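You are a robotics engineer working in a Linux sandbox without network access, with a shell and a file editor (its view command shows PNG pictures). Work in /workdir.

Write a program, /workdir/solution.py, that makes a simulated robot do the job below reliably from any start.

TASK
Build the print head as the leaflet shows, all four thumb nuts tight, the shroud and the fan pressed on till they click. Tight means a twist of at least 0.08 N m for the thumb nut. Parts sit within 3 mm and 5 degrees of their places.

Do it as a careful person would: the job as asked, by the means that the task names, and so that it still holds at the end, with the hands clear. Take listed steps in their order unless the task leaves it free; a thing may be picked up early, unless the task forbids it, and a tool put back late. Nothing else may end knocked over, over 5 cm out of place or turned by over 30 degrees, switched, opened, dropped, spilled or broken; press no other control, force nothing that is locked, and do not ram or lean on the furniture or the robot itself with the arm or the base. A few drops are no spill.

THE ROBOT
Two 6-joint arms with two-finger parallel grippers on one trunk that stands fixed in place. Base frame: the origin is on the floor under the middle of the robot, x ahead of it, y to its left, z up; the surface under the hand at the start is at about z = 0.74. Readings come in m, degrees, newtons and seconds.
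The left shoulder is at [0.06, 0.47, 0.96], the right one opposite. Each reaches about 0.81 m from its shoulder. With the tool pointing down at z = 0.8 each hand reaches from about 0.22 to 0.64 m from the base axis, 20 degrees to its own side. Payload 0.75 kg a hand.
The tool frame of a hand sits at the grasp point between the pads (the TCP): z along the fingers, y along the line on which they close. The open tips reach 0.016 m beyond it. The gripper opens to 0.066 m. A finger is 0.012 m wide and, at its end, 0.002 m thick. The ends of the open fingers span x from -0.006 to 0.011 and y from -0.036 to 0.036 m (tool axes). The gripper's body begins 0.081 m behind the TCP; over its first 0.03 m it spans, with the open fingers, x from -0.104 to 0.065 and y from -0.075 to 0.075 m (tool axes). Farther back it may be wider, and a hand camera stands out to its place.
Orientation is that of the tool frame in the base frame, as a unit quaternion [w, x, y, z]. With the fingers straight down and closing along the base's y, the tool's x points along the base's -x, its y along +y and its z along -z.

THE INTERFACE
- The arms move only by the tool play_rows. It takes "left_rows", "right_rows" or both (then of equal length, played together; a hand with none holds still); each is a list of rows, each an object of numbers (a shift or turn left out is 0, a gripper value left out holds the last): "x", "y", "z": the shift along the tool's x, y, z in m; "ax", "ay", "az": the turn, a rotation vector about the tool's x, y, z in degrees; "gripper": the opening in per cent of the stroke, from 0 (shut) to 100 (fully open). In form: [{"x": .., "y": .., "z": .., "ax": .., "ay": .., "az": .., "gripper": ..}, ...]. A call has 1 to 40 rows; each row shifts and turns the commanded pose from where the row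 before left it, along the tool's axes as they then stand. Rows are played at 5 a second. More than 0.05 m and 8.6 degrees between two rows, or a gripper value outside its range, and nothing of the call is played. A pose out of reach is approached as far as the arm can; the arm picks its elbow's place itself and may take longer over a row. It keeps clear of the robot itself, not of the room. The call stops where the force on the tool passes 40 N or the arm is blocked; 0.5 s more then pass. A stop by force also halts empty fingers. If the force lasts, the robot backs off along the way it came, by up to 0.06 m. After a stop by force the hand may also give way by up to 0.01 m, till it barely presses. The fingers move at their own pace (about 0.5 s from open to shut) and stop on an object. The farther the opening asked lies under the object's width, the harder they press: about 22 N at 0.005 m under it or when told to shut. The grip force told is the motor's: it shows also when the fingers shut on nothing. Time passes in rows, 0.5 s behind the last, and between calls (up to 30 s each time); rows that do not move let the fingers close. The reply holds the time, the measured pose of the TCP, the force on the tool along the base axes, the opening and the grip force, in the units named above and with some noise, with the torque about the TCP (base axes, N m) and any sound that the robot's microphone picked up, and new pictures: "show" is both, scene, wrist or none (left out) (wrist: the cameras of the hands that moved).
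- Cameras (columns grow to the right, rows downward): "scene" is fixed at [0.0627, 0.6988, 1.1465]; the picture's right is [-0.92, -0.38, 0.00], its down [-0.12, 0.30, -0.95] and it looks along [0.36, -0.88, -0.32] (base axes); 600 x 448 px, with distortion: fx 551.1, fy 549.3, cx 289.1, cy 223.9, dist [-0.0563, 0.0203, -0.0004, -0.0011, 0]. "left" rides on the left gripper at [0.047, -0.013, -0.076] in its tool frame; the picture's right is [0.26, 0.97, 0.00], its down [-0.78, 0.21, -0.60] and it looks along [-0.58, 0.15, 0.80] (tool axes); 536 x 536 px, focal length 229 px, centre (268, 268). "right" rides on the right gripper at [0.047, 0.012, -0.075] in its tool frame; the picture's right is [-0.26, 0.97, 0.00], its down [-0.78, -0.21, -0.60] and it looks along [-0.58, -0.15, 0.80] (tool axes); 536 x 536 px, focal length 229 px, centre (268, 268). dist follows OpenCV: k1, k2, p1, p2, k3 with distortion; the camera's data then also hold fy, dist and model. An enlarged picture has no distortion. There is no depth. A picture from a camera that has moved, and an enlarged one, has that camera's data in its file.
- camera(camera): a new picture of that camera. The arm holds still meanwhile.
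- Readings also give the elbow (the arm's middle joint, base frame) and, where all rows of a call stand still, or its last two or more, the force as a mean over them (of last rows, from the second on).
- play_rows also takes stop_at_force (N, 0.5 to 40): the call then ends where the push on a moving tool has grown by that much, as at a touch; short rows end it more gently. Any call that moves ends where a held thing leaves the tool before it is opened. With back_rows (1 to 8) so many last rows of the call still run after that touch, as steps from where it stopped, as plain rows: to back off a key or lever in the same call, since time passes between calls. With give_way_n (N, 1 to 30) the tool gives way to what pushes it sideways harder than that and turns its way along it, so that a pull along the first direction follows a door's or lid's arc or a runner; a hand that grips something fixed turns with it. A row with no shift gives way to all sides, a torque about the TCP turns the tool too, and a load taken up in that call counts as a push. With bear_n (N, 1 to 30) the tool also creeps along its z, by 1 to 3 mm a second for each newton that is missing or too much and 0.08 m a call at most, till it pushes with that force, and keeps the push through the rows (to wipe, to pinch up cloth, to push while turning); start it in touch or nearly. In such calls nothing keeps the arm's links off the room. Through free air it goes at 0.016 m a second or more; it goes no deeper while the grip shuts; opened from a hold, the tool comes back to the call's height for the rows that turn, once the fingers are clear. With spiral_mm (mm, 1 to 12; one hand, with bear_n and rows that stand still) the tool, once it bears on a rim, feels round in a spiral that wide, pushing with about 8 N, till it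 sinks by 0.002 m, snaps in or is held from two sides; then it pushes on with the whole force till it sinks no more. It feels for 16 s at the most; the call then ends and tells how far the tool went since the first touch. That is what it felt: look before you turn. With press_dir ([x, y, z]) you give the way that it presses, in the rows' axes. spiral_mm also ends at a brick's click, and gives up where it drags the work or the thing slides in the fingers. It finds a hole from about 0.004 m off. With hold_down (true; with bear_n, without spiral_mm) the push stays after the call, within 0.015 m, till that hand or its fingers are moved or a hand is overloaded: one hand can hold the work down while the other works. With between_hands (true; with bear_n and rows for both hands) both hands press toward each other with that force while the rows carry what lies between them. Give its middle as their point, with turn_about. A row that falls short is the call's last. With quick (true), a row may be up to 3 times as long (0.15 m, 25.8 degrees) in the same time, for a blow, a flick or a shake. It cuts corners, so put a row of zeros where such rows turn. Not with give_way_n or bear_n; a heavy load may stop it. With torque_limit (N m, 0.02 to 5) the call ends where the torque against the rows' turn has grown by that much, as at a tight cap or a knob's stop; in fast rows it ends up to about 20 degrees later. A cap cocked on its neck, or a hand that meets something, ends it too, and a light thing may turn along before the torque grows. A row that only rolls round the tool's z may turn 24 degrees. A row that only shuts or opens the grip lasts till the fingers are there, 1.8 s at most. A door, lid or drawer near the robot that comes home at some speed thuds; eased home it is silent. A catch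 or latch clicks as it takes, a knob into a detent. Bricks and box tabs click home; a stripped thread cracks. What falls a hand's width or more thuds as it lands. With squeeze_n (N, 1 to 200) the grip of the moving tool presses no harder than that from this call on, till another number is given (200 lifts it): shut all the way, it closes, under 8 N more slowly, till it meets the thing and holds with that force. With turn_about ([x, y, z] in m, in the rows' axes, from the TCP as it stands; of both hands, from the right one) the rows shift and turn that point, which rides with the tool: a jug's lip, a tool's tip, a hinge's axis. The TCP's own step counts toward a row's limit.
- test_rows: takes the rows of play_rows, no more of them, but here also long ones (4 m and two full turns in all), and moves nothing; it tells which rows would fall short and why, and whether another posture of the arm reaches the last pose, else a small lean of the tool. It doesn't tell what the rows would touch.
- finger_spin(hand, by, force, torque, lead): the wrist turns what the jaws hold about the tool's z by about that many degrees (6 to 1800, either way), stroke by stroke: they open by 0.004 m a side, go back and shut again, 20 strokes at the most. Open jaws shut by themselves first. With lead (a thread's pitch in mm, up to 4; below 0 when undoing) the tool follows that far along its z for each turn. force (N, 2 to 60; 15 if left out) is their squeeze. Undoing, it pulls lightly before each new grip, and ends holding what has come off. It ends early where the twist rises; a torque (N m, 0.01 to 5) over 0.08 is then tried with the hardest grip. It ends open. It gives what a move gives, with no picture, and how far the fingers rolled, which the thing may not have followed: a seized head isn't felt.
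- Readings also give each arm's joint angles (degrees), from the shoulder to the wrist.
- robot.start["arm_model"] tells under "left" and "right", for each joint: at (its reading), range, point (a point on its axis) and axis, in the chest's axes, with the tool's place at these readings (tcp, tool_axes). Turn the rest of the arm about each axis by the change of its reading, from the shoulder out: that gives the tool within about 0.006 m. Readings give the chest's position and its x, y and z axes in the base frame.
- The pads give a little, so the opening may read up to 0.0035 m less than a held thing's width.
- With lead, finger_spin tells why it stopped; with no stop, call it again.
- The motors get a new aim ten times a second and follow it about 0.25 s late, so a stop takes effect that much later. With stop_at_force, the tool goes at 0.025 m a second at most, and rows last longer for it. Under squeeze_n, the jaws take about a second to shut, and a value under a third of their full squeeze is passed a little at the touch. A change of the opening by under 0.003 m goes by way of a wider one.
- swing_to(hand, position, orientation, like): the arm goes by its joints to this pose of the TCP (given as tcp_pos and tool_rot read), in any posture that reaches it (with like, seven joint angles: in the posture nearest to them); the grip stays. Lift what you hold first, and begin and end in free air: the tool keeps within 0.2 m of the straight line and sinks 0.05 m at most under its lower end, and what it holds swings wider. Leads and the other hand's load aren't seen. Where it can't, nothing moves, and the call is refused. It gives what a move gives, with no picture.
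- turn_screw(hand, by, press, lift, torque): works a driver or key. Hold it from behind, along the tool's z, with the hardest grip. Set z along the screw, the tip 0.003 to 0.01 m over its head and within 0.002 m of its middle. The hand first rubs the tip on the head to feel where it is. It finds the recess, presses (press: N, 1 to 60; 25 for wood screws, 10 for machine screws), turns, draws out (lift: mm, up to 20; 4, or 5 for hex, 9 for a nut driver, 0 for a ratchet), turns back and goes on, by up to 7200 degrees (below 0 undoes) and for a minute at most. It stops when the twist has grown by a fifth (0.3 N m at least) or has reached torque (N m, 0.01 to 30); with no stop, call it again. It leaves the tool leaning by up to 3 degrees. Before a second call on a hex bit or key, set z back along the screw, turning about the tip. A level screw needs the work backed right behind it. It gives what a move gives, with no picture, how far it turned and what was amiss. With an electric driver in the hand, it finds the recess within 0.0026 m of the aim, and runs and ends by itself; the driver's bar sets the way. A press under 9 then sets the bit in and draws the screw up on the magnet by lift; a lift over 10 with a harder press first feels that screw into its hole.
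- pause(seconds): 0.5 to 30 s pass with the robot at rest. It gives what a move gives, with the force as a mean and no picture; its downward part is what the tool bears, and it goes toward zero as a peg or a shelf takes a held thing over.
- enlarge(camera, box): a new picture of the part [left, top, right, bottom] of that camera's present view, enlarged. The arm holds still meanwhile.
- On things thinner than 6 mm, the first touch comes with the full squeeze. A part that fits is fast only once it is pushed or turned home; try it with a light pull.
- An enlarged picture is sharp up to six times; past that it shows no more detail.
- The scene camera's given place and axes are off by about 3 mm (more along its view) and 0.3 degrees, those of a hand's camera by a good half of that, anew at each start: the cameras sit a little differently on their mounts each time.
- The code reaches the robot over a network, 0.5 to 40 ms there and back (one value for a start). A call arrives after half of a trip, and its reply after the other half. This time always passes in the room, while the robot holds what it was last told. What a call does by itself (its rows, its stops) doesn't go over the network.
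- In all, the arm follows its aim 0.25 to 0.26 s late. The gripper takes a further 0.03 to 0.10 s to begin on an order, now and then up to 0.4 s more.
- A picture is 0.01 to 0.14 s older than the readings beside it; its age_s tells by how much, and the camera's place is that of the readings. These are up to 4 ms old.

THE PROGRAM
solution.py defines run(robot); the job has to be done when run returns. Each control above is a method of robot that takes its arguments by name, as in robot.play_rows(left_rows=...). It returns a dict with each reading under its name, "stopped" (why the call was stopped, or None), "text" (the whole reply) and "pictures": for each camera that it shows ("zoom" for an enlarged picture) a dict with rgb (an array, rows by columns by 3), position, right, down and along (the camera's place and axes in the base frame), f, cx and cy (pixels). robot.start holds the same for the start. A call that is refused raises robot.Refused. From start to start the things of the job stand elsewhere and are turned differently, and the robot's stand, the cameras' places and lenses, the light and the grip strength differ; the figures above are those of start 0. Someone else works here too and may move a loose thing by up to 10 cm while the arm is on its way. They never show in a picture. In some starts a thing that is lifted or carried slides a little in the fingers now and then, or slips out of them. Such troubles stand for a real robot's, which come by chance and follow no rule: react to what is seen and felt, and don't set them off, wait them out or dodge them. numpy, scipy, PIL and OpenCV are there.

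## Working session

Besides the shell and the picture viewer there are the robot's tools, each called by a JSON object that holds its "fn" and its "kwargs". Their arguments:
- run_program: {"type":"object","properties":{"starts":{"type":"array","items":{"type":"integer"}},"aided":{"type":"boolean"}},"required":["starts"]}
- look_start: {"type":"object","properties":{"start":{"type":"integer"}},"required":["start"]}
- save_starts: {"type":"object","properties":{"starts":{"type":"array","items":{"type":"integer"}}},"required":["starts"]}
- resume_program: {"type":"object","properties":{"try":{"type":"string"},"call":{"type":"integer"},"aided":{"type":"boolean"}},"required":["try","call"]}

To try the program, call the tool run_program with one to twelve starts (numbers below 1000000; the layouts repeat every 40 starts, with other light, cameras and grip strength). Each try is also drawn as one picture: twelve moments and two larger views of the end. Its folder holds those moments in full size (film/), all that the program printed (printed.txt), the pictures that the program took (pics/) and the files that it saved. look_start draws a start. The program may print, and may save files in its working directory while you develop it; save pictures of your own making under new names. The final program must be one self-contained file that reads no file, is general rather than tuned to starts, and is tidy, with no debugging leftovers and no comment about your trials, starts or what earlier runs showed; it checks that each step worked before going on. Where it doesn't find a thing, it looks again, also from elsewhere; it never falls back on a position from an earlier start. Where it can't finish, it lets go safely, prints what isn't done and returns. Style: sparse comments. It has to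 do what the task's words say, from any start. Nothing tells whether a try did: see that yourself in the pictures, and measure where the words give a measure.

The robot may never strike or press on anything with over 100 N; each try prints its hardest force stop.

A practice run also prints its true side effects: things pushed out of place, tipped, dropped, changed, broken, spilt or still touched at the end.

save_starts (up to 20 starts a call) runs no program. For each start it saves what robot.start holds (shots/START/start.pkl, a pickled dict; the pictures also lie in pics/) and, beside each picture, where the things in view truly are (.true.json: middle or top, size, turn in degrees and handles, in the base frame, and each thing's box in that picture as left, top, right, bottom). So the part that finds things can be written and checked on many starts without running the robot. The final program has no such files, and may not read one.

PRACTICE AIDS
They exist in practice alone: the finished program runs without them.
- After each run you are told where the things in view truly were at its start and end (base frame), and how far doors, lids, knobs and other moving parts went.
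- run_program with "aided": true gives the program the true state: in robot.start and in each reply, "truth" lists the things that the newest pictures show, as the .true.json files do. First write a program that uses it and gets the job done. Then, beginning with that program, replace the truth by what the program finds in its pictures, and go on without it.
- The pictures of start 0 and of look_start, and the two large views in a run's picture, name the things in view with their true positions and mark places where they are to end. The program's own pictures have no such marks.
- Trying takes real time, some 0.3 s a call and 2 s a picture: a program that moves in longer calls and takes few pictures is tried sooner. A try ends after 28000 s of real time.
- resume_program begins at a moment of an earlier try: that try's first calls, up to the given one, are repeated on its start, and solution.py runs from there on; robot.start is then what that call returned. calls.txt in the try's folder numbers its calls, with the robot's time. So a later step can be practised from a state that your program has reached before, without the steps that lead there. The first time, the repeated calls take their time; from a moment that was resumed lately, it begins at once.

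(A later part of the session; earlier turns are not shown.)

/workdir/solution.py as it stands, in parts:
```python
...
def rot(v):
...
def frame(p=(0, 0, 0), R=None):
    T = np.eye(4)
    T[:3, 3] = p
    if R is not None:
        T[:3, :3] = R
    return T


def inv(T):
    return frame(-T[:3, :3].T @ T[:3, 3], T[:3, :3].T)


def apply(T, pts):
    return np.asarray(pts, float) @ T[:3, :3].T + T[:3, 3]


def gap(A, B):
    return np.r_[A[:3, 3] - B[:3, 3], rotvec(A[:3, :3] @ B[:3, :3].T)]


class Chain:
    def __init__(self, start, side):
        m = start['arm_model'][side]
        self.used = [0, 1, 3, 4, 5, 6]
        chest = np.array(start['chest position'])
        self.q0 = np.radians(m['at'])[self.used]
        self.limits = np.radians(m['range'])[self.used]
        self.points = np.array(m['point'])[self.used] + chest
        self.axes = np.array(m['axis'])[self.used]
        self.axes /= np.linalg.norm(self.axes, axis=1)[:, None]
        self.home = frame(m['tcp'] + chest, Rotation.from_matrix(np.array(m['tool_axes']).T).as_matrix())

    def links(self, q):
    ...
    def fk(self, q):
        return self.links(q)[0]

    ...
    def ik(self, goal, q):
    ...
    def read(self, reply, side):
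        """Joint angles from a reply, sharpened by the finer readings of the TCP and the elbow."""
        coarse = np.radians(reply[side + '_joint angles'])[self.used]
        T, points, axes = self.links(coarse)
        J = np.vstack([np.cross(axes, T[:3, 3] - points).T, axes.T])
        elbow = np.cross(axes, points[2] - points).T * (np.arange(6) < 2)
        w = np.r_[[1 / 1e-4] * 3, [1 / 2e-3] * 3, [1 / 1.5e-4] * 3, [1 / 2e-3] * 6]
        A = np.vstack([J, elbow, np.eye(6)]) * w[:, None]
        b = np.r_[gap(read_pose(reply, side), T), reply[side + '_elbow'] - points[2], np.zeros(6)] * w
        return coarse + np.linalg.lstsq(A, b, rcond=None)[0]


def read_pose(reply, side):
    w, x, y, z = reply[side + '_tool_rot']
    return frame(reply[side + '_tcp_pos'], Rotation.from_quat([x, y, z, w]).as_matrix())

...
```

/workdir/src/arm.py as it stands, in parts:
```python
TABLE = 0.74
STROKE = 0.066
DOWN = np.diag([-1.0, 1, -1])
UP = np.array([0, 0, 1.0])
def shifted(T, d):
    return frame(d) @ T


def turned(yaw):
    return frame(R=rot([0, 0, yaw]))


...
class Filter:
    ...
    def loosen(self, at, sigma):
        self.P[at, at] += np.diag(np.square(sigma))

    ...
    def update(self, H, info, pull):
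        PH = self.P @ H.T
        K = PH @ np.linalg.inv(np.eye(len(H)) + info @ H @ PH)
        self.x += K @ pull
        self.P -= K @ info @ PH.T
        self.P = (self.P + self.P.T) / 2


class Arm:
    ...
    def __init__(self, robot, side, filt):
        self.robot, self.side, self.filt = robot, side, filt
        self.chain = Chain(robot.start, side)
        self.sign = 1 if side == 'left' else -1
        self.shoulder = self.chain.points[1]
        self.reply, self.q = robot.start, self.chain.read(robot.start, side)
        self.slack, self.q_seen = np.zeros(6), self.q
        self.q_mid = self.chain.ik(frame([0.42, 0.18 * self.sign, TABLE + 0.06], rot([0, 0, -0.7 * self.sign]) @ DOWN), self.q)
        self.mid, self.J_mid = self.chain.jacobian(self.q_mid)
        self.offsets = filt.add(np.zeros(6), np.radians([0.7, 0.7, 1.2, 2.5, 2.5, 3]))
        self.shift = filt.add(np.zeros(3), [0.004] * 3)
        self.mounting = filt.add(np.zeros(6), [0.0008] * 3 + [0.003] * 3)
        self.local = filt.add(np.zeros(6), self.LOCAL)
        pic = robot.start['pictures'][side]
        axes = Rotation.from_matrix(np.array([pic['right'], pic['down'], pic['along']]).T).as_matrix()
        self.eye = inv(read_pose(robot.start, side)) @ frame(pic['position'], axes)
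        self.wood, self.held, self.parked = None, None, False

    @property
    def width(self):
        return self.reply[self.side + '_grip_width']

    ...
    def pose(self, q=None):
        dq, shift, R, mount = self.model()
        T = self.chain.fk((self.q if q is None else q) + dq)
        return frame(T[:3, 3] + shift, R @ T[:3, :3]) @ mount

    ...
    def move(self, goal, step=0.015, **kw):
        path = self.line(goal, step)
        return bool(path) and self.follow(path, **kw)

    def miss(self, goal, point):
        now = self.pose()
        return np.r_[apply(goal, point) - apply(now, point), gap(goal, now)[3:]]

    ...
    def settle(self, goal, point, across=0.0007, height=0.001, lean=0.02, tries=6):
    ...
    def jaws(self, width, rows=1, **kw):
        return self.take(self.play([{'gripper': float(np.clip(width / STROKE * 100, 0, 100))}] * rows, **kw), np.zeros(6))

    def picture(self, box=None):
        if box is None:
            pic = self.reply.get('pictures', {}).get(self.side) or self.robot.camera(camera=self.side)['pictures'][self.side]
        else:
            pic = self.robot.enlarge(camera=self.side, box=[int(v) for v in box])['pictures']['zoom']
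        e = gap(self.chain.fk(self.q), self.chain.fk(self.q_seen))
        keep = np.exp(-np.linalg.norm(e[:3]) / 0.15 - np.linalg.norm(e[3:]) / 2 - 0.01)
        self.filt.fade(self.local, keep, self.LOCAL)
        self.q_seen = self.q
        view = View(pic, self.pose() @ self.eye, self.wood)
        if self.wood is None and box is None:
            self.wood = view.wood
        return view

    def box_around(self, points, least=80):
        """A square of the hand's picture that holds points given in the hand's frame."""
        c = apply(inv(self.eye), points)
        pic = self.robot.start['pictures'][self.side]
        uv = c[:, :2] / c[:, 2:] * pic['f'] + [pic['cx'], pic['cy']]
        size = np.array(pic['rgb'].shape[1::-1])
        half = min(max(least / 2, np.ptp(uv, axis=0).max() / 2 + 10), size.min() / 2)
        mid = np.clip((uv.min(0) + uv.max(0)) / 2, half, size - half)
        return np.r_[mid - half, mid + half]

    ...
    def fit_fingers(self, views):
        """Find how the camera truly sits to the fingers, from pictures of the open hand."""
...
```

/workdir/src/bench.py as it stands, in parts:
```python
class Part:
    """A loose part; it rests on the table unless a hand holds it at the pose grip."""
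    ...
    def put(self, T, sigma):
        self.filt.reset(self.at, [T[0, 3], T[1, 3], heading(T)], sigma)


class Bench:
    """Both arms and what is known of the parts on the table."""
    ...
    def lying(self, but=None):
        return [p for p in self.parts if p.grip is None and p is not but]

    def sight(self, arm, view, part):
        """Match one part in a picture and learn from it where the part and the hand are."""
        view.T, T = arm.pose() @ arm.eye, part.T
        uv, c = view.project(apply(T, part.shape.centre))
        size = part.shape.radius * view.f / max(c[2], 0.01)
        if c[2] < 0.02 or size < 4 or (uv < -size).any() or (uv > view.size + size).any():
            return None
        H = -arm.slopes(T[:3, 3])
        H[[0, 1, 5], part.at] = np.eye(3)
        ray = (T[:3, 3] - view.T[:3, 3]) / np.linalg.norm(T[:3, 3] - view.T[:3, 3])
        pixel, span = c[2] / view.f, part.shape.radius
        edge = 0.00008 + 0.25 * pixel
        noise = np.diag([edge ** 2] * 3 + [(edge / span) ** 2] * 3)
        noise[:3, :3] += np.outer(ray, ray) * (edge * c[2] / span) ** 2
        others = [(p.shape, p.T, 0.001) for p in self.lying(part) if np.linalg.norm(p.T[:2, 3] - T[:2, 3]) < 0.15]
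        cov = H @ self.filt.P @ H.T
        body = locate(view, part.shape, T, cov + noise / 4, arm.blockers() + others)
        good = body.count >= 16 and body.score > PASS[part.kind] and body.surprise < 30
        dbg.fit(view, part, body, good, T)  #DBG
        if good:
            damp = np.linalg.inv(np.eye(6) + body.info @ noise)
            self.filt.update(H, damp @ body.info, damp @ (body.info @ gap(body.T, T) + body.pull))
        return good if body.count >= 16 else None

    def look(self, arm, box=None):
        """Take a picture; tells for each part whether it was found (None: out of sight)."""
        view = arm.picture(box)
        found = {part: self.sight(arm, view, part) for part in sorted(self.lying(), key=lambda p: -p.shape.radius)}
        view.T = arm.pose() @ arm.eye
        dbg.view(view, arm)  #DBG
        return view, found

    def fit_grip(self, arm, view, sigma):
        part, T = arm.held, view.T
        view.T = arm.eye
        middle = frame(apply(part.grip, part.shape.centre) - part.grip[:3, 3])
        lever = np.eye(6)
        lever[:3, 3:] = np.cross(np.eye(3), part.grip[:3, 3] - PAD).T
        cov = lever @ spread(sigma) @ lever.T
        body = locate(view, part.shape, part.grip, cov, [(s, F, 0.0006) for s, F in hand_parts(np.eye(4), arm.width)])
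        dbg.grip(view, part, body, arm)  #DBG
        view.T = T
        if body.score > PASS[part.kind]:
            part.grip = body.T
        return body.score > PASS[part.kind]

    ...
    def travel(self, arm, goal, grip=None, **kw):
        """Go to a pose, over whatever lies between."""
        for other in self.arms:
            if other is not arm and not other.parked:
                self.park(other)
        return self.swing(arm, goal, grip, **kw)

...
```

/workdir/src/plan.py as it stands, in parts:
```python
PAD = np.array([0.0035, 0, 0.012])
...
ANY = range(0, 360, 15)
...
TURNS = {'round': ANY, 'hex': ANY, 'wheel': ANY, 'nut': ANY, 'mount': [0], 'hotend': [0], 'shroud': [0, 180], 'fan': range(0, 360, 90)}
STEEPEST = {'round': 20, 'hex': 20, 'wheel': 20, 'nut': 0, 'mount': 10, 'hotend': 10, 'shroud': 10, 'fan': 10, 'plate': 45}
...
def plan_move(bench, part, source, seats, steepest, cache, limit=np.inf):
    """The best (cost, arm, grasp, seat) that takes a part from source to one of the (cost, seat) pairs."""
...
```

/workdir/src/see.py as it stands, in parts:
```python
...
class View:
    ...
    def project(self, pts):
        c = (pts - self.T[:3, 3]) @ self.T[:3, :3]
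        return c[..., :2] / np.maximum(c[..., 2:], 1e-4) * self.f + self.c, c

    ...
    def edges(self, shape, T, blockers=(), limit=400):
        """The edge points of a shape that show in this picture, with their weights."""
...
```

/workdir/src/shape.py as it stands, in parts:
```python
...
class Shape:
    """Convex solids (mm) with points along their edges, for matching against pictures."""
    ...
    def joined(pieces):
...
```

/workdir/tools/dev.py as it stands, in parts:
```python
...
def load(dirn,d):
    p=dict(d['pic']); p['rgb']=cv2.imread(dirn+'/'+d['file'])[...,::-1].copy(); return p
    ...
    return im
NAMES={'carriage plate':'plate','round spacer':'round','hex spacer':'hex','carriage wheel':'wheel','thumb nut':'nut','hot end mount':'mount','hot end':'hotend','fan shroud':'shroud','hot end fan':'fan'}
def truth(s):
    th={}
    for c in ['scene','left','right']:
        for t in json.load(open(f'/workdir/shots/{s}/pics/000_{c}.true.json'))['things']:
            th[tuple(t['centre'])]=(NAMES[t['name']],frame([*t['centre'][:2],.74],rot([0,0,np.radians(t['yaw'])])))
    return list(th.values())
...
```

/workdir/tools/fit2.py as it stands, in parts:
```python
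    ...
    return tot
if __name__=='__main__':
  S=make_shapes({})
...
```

```bash
cd /workdir; cat > src/debug.py <<'E'


import pickle, time, base64
np.set_printoptions(precision=2, suppress=True, linewidth=200)
NAMES = {'carriage plate': 'plate', 'round spacer': 'round', 'hex spacer': 'hex', 'carriage wheel': 'wheel', 'thumb nut': 'nut',
         'hot end mount': 'mount', 'hot end': 'hotend', 'fan shroud': 'shroud', 'hot end fan': 'fan'}
MM = np.r_[[1000] * 3, [57.3] * 3]


class Spy:
    def __init__(self, robot):
        self.robot, self.start, self.Refused, self.calls, self.last = robot, robot.start, robot.Refused, 0, robot.start
        self.truth = robot.start.get('truth', [])

    def __getattr__(self, name):
        def call(**kw):
            r = getattr(self.robot, name)(**kw)
            self.calls += 1
            self.last = r
            dbg.clock = r.get('clock', dbg.clock)
            if r.get('truth'):
                self.truth = r['truth']
            if r.get('sound') or 'sound' in r.get('text', '').lower():
                print('  SOUND', [l for l in r['text'].split('\n') if 'sound' in l.lower()])
            return r
        return call


class Debug:
    def __init__(self):
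        self.n, self.fits, self.clock, self.notes, self.robot = 0, [], 0, [], None

    def fit(self, view, part, body, good, T):
        idx, _ = view.edges(body.shape, body.T, body.blockers, 600)
        if len(idx):
            self.fits.append((view.project(apply(body.T, body.shape.pts[idx]))[0], good))
        if body.count >= 16:
            self.notes.append('%s%s %.2f/%d s%.0f %s' % ('' if good else '!', part.kind, body.score, body.count, getattr(body, 'surprise', 0),
                                                      (gap(body.T, T)[:3] * 1000).round(1).tolist()))

    def grip(self, view, part, body, arm):
        idx, _ = view.edges(body.shape, body.T, body.blockers, 600)
        self.fits.append((view.project(apply(body.T, body.shape.pts[idx]))[0], 2))
        print('    grip %.2f/%d s%.0f' % (body.score, body.count, getattr(body, 'surprise', 0)), body.T[:3, 3] * 1000, 'moved', gap(body.T, part.grip) * MM, 'w', arm.width)

    def view(self, view, arm):
        self.n += 1
        im = view.rgb[..., ::-1].copy()
        cv2.imwrite('r%03d.png' % self.n, im)
        pickle.dump(dict(f=view.f, c=view.c, T=view.T, eye=arm.eye, width=arm.width, side=arm.side, wood=view.wood, fits=self.fits,
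                         held=arm.held and (arm.held.kind, arm.held.grip), truth=self.robot.truth, q=arm.q), open('r%03d.pkl' % self.n, 'wb'))
        print('   pic %d (call %d, %.0f s)' % (self.n, self.robot.calls, self.clock), '; '.join(self.notes[:5]), '+%d/%d' % (sum(n[0] != '!' for n in self.notes[5:]), len(self.notes[5:])))
        self.fits, self.notes = [], []

    def true(self, kind, near):
        ts = [t for t in self.robot.truth if NAMES.get(t['name']) == kind]
        if ts:
            t = min(ts, key=lambda t: np.linalg.norm(np.array(t['centre'][:2]) - near[:2]))
            print('    TRUE', kind, t['centre'], 'yaw', t.get('yaw'), 'tilt', t.get('tilt'), t.get('foot_top_z'), 'mine', (near * 1000).round(1))

    def save(self, bench, tag):
        robots = [a.robot for a in bench.arms]
        for a in bench.arms:
            a.robot = None
        try:
            open('state_%03d_%s.pkl' % (self.robot.calls, tag), 'wb').write(dumps(bench))
        finally:
            for a, r in zip(bench.arms, robots):
                a.robot = r


def dumps(obj):
    import io
    class P(pickle.Pickler):
        def persistent_id(self, o):
            if isinstance(o, type) and globals().get(o.__name__) is o and o.__module__ == Debug.__module__:
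                return ('class', o.__name__)
            for k, s in SHAPES.items():
                if o is s:
                    return ('shape', k)
            if isinstance(o, dict) and 'pictures' in o and 'arm_model' not in o and o['pictures']:
                o['pictures'] = {}
    f = io.BytesIO()
    P(f).dump(obj)
    return f.getvalue()


def loads(data):
    import io
    class U(pickle.Unpickler):
        def persistent_load(self, p):
            return globals()[p[1]] if p[0] == 'class' else SHAPES[p[1]]
    return U(io.BytesIO(data)).load()


dbg = Debug()
E
cat > tools/build.py <<'E'
"""build.py main [state.pkl] | build.py final"""
import sys,re,base64,zlib,os
main=sys.argv[1]
mods=[m for m in ['kin','shape','models','see','arm','plan','find','bench','handle'] if os.path.exists(f'/workdir/src/{m}.py')]
src=''.join(open(f'/workdir/src/{m}.py').read().rstrip('\n')+'\n' for m in mods)
if main=='final':
    src+=open('/workdir/src/job.py').read()
    src='\n'.join(l for l in src.split('\n') if not l.endswith('#DBG'))
else:
    src+=open('/workdir/src/debug.py').read()
    src+='\nSTATE = %r\n'%(base64.b64encode(zlib.compress(open(sys.argv[2],'rb').read())) if len(sys.argv)>2 else None)
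    src+=open(f'/workdir/src/{main}.py').read()
compile(src,'solution.py','exec')
open('/workdir/solution.py','w').write(src)
print(len(src.split('\n')),'lines')
E
cat > src/handle.py <<'E'


def pick(bench, arm, part, grasp):
    """Take a part up; False if it isn't where it was seen or the fingers come away empty."""
    def goal(height=0.0):
        return shifted(part.T @ grasp.T, UP * height)

    bench.filt.loosen(part.at, [0.001, 0.001, 0.02 * (part.kind not in ROUND)])
    bench.travel(arm, goal(0.045), grasp.opening)
    if not bench.look(arm)[1][part]:
        return False
    arm.move(goal(0.014))
    bench.look(arm)
    arm.move(goal())
    arm.settle(goal(), PAD, across=0.0013, height=0.0012, lean=0.035, tries=3)
    arm.jaws(0)
    dbg.true(part.kind, part.T[:3, 3])  #DBG
    print('    closed', arm.width, arm.miss(goal(), PAD) * MM)  #DBG
    if not grasp.width - 0.0045 < arm.width < grasp.width + 0.002:
        arm.jaws(grasp.opening)
        arm.move(goal(0.03))
        return False
    part.grip = inv(arm.pose()) @ part.T
    part.grip = frame([0, -apply(part.grip, apply(grasp.T, PAD))[1], 0]) @ part.grip
    arm.held = part
    arm.move(shifted(arm.pose(), UP * 0.012))
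    return True


def inspect(bench, arm, sigma):
    """A close look at the part in the hand and at what lies behind it."""
    part = arm.held
    view = arm.picture(arm.box_around(apply(part.grip, part.shape.corners), 110))
    good = bench.fit_grip(arm, view, sigma)
    if part is not bench.plate:
        bench.sight(arm, view, bench.plate)
    dbg.view(view, arm)  #DBG
    return good


def release(bench, arm, width):
    part, T = arm.held, arm.pose() @ arm.held.grip
    arm.jaws(min(width + 0.008, STROKE))
    part.grip, arm.held = None, None
    part.put(T, [0.0015, 0.0015, 0.03 * (part.kind not in ROUND)])


def set_down(bench, arm, seat, width):
    part = arm.held

    def goal(height=0.0):
        return shifted(seat, UP * height) @ inv(part.grip)

    bench.travel(arm, goal(0.015))
    inspect(bench, arm, [0.0015, 0.0005, 0.001, 0.03, 0.05, 0.03])
    arm.move(goal(-0.0005))
    print('    down', arm.miss(goal(), PAD) * MM, arm.force)  #DBG
    release(bench, arm, width)
    arm.move(shifted(arm.pose(), UP * 0.04))
    bench.look(arm)
    dbg.true(part.kind, part.T[:3, 3])  #DBG


def insert(bench, arm, seat, lead, depth=None):
    """Lower the held part to its seat on the plate, which it first meets lead above that."""
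    part, plate = arm.held, bench.plate

    def goal(height=0.0):
        return shifted(plate.T @ seat, UP * height) @ inv(part.grip)

    bench.travel(arm, goal(lead + 0.014))
    bench.look(arm)
    inspect(bench, arm, [0.0015, 0.0003, 0.0007, 0.01, 0.04, 0.02])
    for attempt in range(3):
        arm.move(goal(lead + 0.003))
        bench.look(arm)
        arm.settle(goal(lead + 0.003), part.grip[:3, 3], height=0.002)
        dbg.true(part.kind, (arm.pose() @ part.grip)[:3, 3])  #DBG
        dbg.true('plate', plate.T[:3, 3])  #DBG
        first = max(lead - 0.007, 0)
        arm.move(goal(first), 0.003)
        e = arm.miss(goal(first), part.grip[:3, 3])
        print('    in', e * MM, arm.force)  #DBG
        if e[2] > -0.003:
            break
    if first > 0:
        arm.move(goal(), 0.007)
        print('    home', arm.miss(goal(), part.grip[:3, 3]) * MM, arm.force)  #DBG
    bench.filt.loosen(plate.at, [0.001, 0.001, 0.015])
E
cat >> src/plan.py <<'E'
E
sed -i "s/^ANY = range/ROUND = ('round', 'wheel', 'nut')\nANY = range/" src/plan.py
cat > src/t1.py <<'E'


def seed(bench, robot):
    seen = set()
    for t in robot.truth:
        kind = NAMES.get(t['name'])
        if kind:
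            p = Part(kind, bench.filt, frame([*t['centre'][:2], TABLE], rot([0, 0, np.radians(t['yaw'])])), [0.002, 0.002, 0.03 * (kind not in ROUND)])
            bench.parts.append(p)
    bench.parts.append(Part('fan', bench.filt, frame([0.341, -0.149, TABLE], rot([0, 0, np.radians(-18)])), [0.003, 0.003, 0.05]))
    bench.plate = [p for p in bench.parts if p.kind == 'plate'][0]
    bench.pieces = [(SHAPES['plate'], np.eye(4))]


def calibrate(bench):
    for arm in bench.arms:
        views = []
        for x, y, z, yaw, tilt in ((0.33, 0.14, 0.2, -0.6, -0.2), (0.38, 0.06, 0.12, -0.2, -0.1), (0.36, 0.1, 0.14, -1.7, 0)):
            bench.travel(arm, frame([x, y * arm.sign, TABLE + z], rot([0, 0, yaw * arm.sign]) @ rot([0, -tilt, 0]) @ DOWN))
            bench.look(arm)
            views.append(arm.picture(arm.box_around(np.array([[0, 0.04, 0.016], [0, -0.04, 0.016], [0.02, 0.05, -0.02], [0.02, -0.05, -0.02]]))))
        before = arm.eye
        arm.fit_fingers(views)
        print(arm.side, bench.filt.x[arm.offsets] * 57.3, bench.filt.x[arm.shift] * 1000, gap(arm.eye, before) * MM)


def facing(bench, T):
    """A cost for having the plate behind the fingers as the camera sees it."""
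    to = bench.plate.T[:2, 3] - T[:2, 3]
    return 0.6 * (1 - T[:2, 0] @ to / 0.05)


def fit_part(bench, kind, seat, lead):
    cache = {}
    seats = [(lambda T: facing(bench, T), bench.plate.T @ seat @ turned(np.radians(a))) for a in TURNS[kind]]
    t0 = time.time()
    plans = [(plan_move(bench, p, p.T, seats, STEEPEST[kind], cache), p) for p in bench.lying() if p.kind == kind]
    plans = [(pl, p) for pl, p in plans if pl]
    if not plans:
        print('NO PLAN', kind)
        return None
    (cost, arm, grasp, place), part = min(plans, key=lambda o: o[0][0])
    print('==', kind, part.T[:2, 3], arm.side, 'cost %.1f' % cost, 'tilt', grasp.tilt, 'plan %.1f s' % (time.time() - t0))
    local = inv(bench.plate.T) @ place
    if not pick(bench, arm, part, grasp):
        print('PICK FAILED')
        return None
    insert(bench, arm, local, lead)
    return arm, part, grasp, local


def finish(bench, arm, part, grasp, local):
    release(bench, arm, grasp.width)
    bench.parts.remove(part)
    bench.pieces.append((part.shape, local))
    bench.plate.shape = Shape.joined(bench.pieces)
    arm.move(shifted(arm.pose(), UP * 0.04))
    bench.look(arm)
    dbg.true(part.kind, (bench.plate.T @ local)[:3, 3])
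    dbg.true('plate', bench.plate.T[:3, 3])
    dbg.save(bench, part.kind)


def run(robot):
    robot = dbg.robot = Spy(robot)
    bench = Bench(robot)
    seed(bench, robot)
    calibrate(bench)
    dbg.save(bench, 'cal')
    plate = bench.plate
    seat = frame([0.43, -0.10, TABLE], rot([0, 0, np.radians(-86)]))
    cost, arm, grasp, place = plan_move(bench, plate, plate.T, [(lambda T: 0, seat)], 45, {})
    print('== plate', arm.side, grasp.tilt, grasp.T[:3, 3])
    if pick(bench, arm, plate, grasp):
        set_down(bench, arm, seat, grasp.width)
    dbg.save(bench, 'plate')
    for kind, i, z in (('round', 0, 3), ('round', 1, 3), ('hex', 2, 3), ('hex', 3, 3), ('wheel', 0, 12)):
        got = fit_part(bench, kind, frame(np.r_[POSTS[i], z] / 1000), POST_TOP - z / 1000)
        if got:
            finish(bench, *got)
E
python3 - <<'E'
s=open('/workdir/src/arm.py').read()
s=s.replace("""            pic = self.reply.get('pictures', {}).get(self.side) or self.robot.camera(camera=self.side)['pictures'][self.side]
        else:
            pic = self.robot.enlarge(camera=self.side, box=[int(v) for v in box])['pictures']['zoom']
""","""            pic = self.robot.camera(camera=self.side)['pictures'][self.side]
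        else:
            pic = self.robot.enlarge(camera=self.side, box=[int(v) for v in box])['pictures']['zoom']
        if self.robot.calls < 12: print(list(self.robot.last), gap(frame(pic['position'], np.array([pic['right'], pic['down'], pic['along']]).T), self.chain.fk(self.q) @ self.eye) * MM)  #DBG
""")
s=s.replace("""        self.wood, self.held, self.parked = None, None, False
""","""        self.lens = pic['f'], np.array([pic['cx'], pic['cy']]), np.array(pic['rgb'].shape[1::-1])
        self.wood, self.held, self.parked = None, None, False
""")
s=s.replace("""        pic = self.robot.start['pictures'][self.side]
        uv = c[:, :2] / c[:, 2:] * pic['f'] + [pic['cx'], pic['cy']]
        size = np.array(pic['rgb'].shape[1::-1])
""","""        f, centre, size = self.lens
        uv = c[:, :2] / c[:, 2:] * f + centre
""")
s=s.replace("self.reply, self.q = robot.start, self.chain.read(robot.start, side)","self.reply, self.q = {k: v for k, v in robot.start.items() if k.startswith(side)}, self.chain.read(robot.start, side)")
open('/workdir/src/arm.py','w').write(s)
s=open('/workdir/src/bench.py').read()
s=s.replace("        middle = frame(apply(part.grip, part.shape.centre) - part.grip[:3, 3])\n","")
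open('/workdir/src/bench.py','w').write(s)
E
python3 tools/build.py t1
cat > tools/fake.py <<'E'
# kinematic stand-in to catch plain bugs: no pictures of use
import sys,os,pickle,json,numpy as np
os.makedirs('/tmp/fk',exist_ok=True); os.chdir('/tmp/fk')
g={'__name__':'sol'}; exec(compile(open('/workdir/solution.py').read(),'/workdir/solution.py','exec'),g)
s=int(sys.argv[1]); st=pickle.load(open(f'/workdir/shots/{s}/start.pkl','rb'))
th={}
for c in ['scene','left','right']:
    for t in json.load(open(f'/workdir/shots/{s}/pics/000_{c}.true.json'))['things']: th[tuple(t['centre'])]=t
st['truth']=list(th.values())
from scipy.spatial.transform import Rotation
class R:
    start=st
    class Refused(Exception): pass
    def __init__(s):
        s.c={h:g['Chain'](st,h) for h in('left','right')}; s.q={h:s.c[h].read(st,h) for h in s.c}; s.w={h:.066 for h in s.c}; s.t=0
    def rep(s):
        r={'stopped':None,'text':'','pictures':{},'clock':s.t}
        for h in s.c:
            T,p,_=s.c[h].links(s.q[h]); x,y,z,w=Rotation.from_matrix(T[:3,:3]).as_quat()
            r.update({h+'_tcp_pos':T[:3,3],h+'_tool_rot':[w,x,y,z],h+'_elbow':p[2],h+'_joint angles':np.insert(np.degrees(s.q[h]),2,0),h+'_grip_width':s.w[h],h+'_force':[0,0,0]})
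        return r
    def play_rows(s,**kw):
        for h in s.c:
            for row in kw.get(h+'_rows',[]):
                v=np.array([row.get(k,0) for k in('x','y','z','ax','ay','az')]); assert np.linalg.norm(v[:3])<=.05 and np.linalg.norm(v[3:])<=8.6,v
                s.q[h]=s.c[h].ik(s.c[h].fk(s.q[h])@g['frame'](v[:3],g['rot'](np.radians(v[3:]))),s.q[h]); s.t+=.2
                if 'gripper' in row: s.w[h]=row['gripper']*.00066 or s.w[h]-.021
        s.t+=.5
        return s.rep()
    def camera(s,camera): r=s.rep(); r['pictures']={camera:st['pictures'][camera]}; return r
    def enlarge(s,camera,box): r=s.rep(); r['pictures']={'zoom':st['pictures'][camera]}; return r
g['Arm'].SLACK*=0; g['Arm'].SAG*=0
old=g['Bench'].sight
def sight(self,arm,view,part):
    x,P=self.filt.x.copy(),self.filt.P.copy(); old(self,arm,view,part); self.filt.x,self.filt.P=x,P; return True
g['Bench'].sight=sight
g['run'](R())
E
time python3 tools/fake.py 0 2>&1 | cut -c1-150 | grep -v "pic \|TRUE" | tail -50
```

```text
1274 lines
['stopped', 'text', 'pictures', 'clock', 'left_tcp_pos', 'left_tool_rot', 'left_elbow', 'left_joint angles', 'left_grip_width', 'left_force', 'right_t
['stopped', 'text', 'pictures', 'clock', 'left_tcp_pos', 'left_tool_rot', 'left_elbow', 'left_joint angles', 'left_grip_width', 'left_force', 'right_t
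['stopped', 'text', 'pictures', 'clock', 'left_tcp_pos', 'left_tool_rot', 'left_elbow', 'left_joint angles', 'left_grip_width', 'left_force', 'right_t
['stopped', 'text', 'pictures', 'clock', 'left_tcp_pos', 'left_tool_rot', 'left_elbow', 'left_joint angles', 'left_grip_width', 'left_force', 'right_t
['stopped', 'text', 'pictures', 'clock', 'left_tcp_pos', 'left_tool_rot', 'left_elbow', 'left_joint angles', 'left_grip_width', 'left_force', 'right_t
['stopped', 'text', 'pictures', 'clock', 'left_tcp_pos', 'left_tool_rot', 'left_elbow', 'left_joint angles', 'left_grip_width', 'left_force', 'right_t
fingers left [0.9, 0.9, 0.9] [[-1.6, 0.3, -0.3], [-1.6, 0.3, -0.3], [-1.6, 0.3, -0.3]]
left [0. 0. 0. 0. 0. 0.] [0. 0. 0.] [ 1.61 -0.3   0.27  0.02  0.   -0.03]
fingers right [0.92, 0.92, 0.92] [[2.0, -1.3, 1.6], [2.0, -1.3, 1.6], [2.0, -1.3, 1.6]]
right [0. 0. 0. 0. 0. 0.] [0. 0. 0.] [-1.95  1.32 -1.58 -0.01 -0.01  0.02]
== plate right 0 [ 0.04 -0.03  0.03]
    settle [ 0. -0.  0. -0. -0.  0.]
    closed 0.003999999999999997 [ 0. -0.  0. -0. -0.  0.]
    grip 0.17/65 s0 [-46.08   7.23  26.15] moved [-0.08  0.16  0.15 -0.26  0.12  0.13] w 0.003999999999999997
    down [ 0.01 -0.01  0.5  -0.   -0.    0.  ] [0 0 0]
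== round [ 0.54 -0.12] right cost 6.8 tilt 10 plan 1.1 s
    settle [-0.05  0.07 -0.    0.02  0.01  0.  ]
    closed 0.011 [-0.05  0.07 -0.    0.02  0.01  0.  ]
    grip 0.18/50 s0 [ 5.44  0.04 18.84] moved [ 0.76  0.03  0.14  0.   -0.57 -0.  ] w 0.011
    settle [-0.02  0.02  0.    0.    0.    0.01]
    in [-0.04  0.04  0.    0.01  0.01 -0.01] [0 0 0]
    home [-0.05 -0.02 -0.04 -0.    0.01  0.  ] [0 0 0]
== round [0.3  0.08] right cost 7.2 tilt 10 plan 0.7 s
    settle [ 0.  0. -0. -0. -0. -0.]
    closed 0.011 [ 0.  0. -0. -0. -0. -0.]
    grip 0.18/50 s0 [ 5.44  0.03 18.84] moved [ 0.76  0.03  0.14  0.   -0.56 -0.  ] w 0.011
    settle [ 0.  0.  0.  0.  0. -0.]
    in [ 0. -0.  0.  0. -0. -0.] [0 0 0]
    home [ 0. -0.  0.  0. -0. -0.] [0 0 0]
== hex [ 0.36 -0.03] right cost 6.1 tilt 0 plan 0.8 s
    settle [-0.01  0.    0.    0.    0.    0.01]
    closed 0.011 [-0.01  0.    0.    0.    0.    0.01]
    grip 0.11/60 s0 [ 3.59  0.05 18.08] moved [ 0.09  0.05  0.08  0.01  0.17 -0.01] w 0.011
    settle [ 0.06 -0.05  0.   -0.01 -0.01  0.01]
    in [ 0.06 -0.05  0.   -0.01 -0.01  0.01] [0 0 0]
    home [-0.   -0.12 -0.07 -0.02 -0.01  0.01] [0 0 0]
NO PLAN hex
== wheel [ 0.5 -0.3] right cost 1.5 tilt 0 plan 1.0 s
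    settle [-0.02  0.05 -0.    0.01  0.   -0.01]
    closed 0.02299999999999999 [-0.02  0.05 -0.    0.01  0.   -0.01]
    grip 0.15/92 s0 [ 3.85 -0.05 18.6 ] moved [ 0.35 -0.05  0.1   0.    0.27 -0.02] w 0.02299999999999999
    settle [ 0.04 -0.04  0.   -0.01 -0.01  0.  ]
    in [ 0.04 -0.04  0.   -0.01 -0.01  0.  ] [0 0 0]
    home [ 0.05 -0.04  0.   -0.01 -0.01  0.  ] [0 0 0]
real	0m9.426s
user	0m9.382s
sys	0m0.229s
```

{"fn": "run_program", "kwargs": {"starts": [0], "aided": true}}

```text
start 0: the program ran to its end; ended at 138 s after 159 calls; force stops 0; side effects: none; picture: runs/008_start0/film.png
truly, at the start (base frame, m): carriage plate middle [0.445, -0.043, 0.76], turned -86.0 degrees; round spacer middle [0.537, -0.117, 0.744], turned 172.0 degrees; carriage wheel middle [0.318, -0.034, 0.745], turned -101.0 degrees; round spacer middle [0.305, 0.084, 0.744], turned -10.0 degrees; carriage wheel middle [0.33, 0.032, 0.745], turned 40.0 degrees; hex spacer middle [0.445, 0.201, 0.744], turned -169.0 degrees; carriage wheel middle [0.573, -0.312, 0.745], turned 93.0 degrees; hex spacer middle [0.364, -0.03, 0.744], turned -70.0 degrees; carriage wheel middle [0.499, -0.299, 0.745], turned 24.0 degrees; hot end mount middle [0.551, 0.09, 0.753], turned -101.0 degrees; hot end middle [0.369, 0.099, 0.751], turned -56.0 degrees; thumb nut middle [0.571, -0.043, 0.745], turned 142.0 degrees; thumb nut middle [0.605, -0.195, 0.745], turned 30.0 degrees; thumb nut middle [0.362, -0.221, 0.745], turned 172.0 degrees; thumb nut middle [0.414, -0.201, 0.745], turned -3.0 degrees; fan shroud middle [0.499, -0.192, 0.755], turned 91.0 degrees
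truly, at the end (base frame, m): carriage plate middle [0.426, -0.126, 0.76], turned -81.0 degrees; round spacer middle [0.459, -0.08, 0.75], turned -162.0 degrees; carriage wheel middle [0.318, -0.034, 0.745], turned -101.0 degrees; round spacer middle [0.485, -0.148, 0.746], turned -84.0 degrees; carriage wheel middle [0.33, 0.032, 0.745], turned 40.0 degrees; hex spacer middle [0.445, 0.201, 0.744], turned -169.0 degrees; carriage wheel middle [0.573, -0.312, 0.745], turned 93.0 degrees; hex spacer middle [0.391, -0.062, 0.744], turned -70.0 degrees; carriage wheel middle [0.456, -0.062, 0.75], turned 83.0 degrees; hot end mount middle [0.551, 0.09, 0.753], turned -101.0 degrees; hot end middle [0.369, 0.099, 0.751], turned -56.0 degrees; thumb nut middle [0.571, -0.043, 0.745], turned 142.0 degrees; thumb nut middle [0.605, -0.195, 0.745], turned 30.0 degrees; thumb nut middle [0.362, -0.221, 0.745], turned 172.0 degrees; thumb nut middle [0.414, -0.201, 0.745], turned -3.0 degrees; fan shroud middle [0.499, -0.192, 0.755], turned 91.0 degrees
28.1 -98.7 740. ]
    in [ 0.28 -1.81 -6.17 -0.37  0.34 -0.07] [ 1.4  4.2 18.8]
    home [ 3.74  1.03  4.37  0.15 -0.25 -0.02] [-2.6 -0.6 10.3]
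   pic 32 (call 134, 114 s) !plate 0.25/316 s6 [-3.8, -2.0, 0.2]; hotend 0.70/224 s1 [-0.1, -0.2, -0.3]; fan 0.94/99 s0 [0.1, 0.0, 0.3] +0/0
    TRUE hex [0.391, -0.062, 0.744] yaw -70.0 tilt 0 [0.74, 0.749] mine [395.2 -61.1 743. ]
    TRUE plate [0.426, -0.126, 0.76] yaw -81.0 tilt 0 [0.74, 0.78] mine [428.1 -98.7 740. ]
NO PLAN hex
== wheel [ 0.5 -0.3] right cost 1.5 tilt 0 plan 1.2 s
   pic 33 (call 136, 120 s) shroud 0.77/50 s2 [1.6, 0.4, 0.5]; wheel 0.93/100 s0 [-0.4, -0.2, -0.2]; wheel 0.92/102 s0 [-0.4, -0.3, 0.2]; nut 0.79/30 s7 [-0.7, 0.0, 1.5] +0/0
   pic 34 (call 138, 121 s) wheel 0.91/98 s0 [-0.1, 0.3, -0.1]; wheel 0.90/102 s0 [-0.0, -0.0, -0.1] +0/0
    settle [ 1.19  2.6   3.28  0.39 -0.11  0.06]
    settle [ 1.58  1.36  2.36  0.07 -0.4   0.24]
    settle [ 1.38  1.35  2.17  0.07 -0.38  0.24]
    TRUE wheel [0.499, -0.299, 0.746] yaw 24.0 tilt 0 [0.74, 0.751] mine [ 499.  -298.6  740. ]
    closed 0.0231 [ 0.86  0.94  1.59  0.   -0.32  0.25]
   pic 35 (call 146, 128 s) !plate 0.22/338 s3 [-3.1, -1.0, 0.3]; mount 0.83/282 s3 [-0.8, 1.4, 1.5]; wheel 0.92/57 s1 [0.2, -0.7, -0.2] +0/0
    grip 0.80/94 s2 [ 1.97  0.   16.  ] moved [-0.34  0.02 -0.9   0.15 -0.64 -0.02] w 0.0231
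   pic 36 (call 147, 128 s) !plate 0.09/53 s0 [0.3, 0.2, 0.0] +0/0
   pic 37 (call 149, 129 s) !plate 0.22/292 s5 [-2.3, -1.2, -1.2]; mount 0.84/265 s1 [0.4, 0.1, 0.3]; wheel 0.88/21 s3 [0.3, -0.4, -0.6] +0/0
    settle [ 2.09  1.84  6.93  0.7  -0.83  0.16]
    settle [ 0.97  0.02  7.89  0.4  -0.32 -0.13]
    settle [ 0.11 -0.81  4.23 -0.13 -0.31  0.06]
    settle [-0.93 -0.73  0.26 -0.26 -0.07  0.07]
    settle [-0.82 -0.6  -0.18 -0.31 -0.09  0.09]
    settle [-0.14 -0.    0.24 -0.06 -0.04  0.02]
    TRUE wheel [0.455, -0.056, 0.787] yaw 80.0 tilt 0 [0.782, 0.792] mine [455.2 -56.6 781.1]
    TRUE plate [0.426, -0.126, 0.76] yaw -81.0 tilt 0 [0.74, 0.78] mine [428.1 -98.7 740. ]
    in [-1.44  0.12 -2.   -0.07  0.29 -0.07] [-11.4 -11.9   0.7]
    home [ 0.2   0.19 -2.29  0.1  -0.17  0.15] [-10.6 -10.8   3.6]
   pic 38 (call 159, 138 s) !plate 0.23/393 s3 [-3.1, -1.7, 0.1]; mount 0.82/345 s1 [-0.2, 0.2, -0.3]; wheel 0.92/57 s0 [-0.1, -0.3, 0.1] +0/0
    TRUE wheel [0.456, -0.062, 0.75] yaw 83.0 tilt 31 [0.737, 0.762] mine [455.  -56.6 752. ]
    TRUE plate [0.426, -0.126, 0.76] yaw -81.0 tilt 0 [0.74, 0.78] mine [428.1 -98.7 740. ]
```

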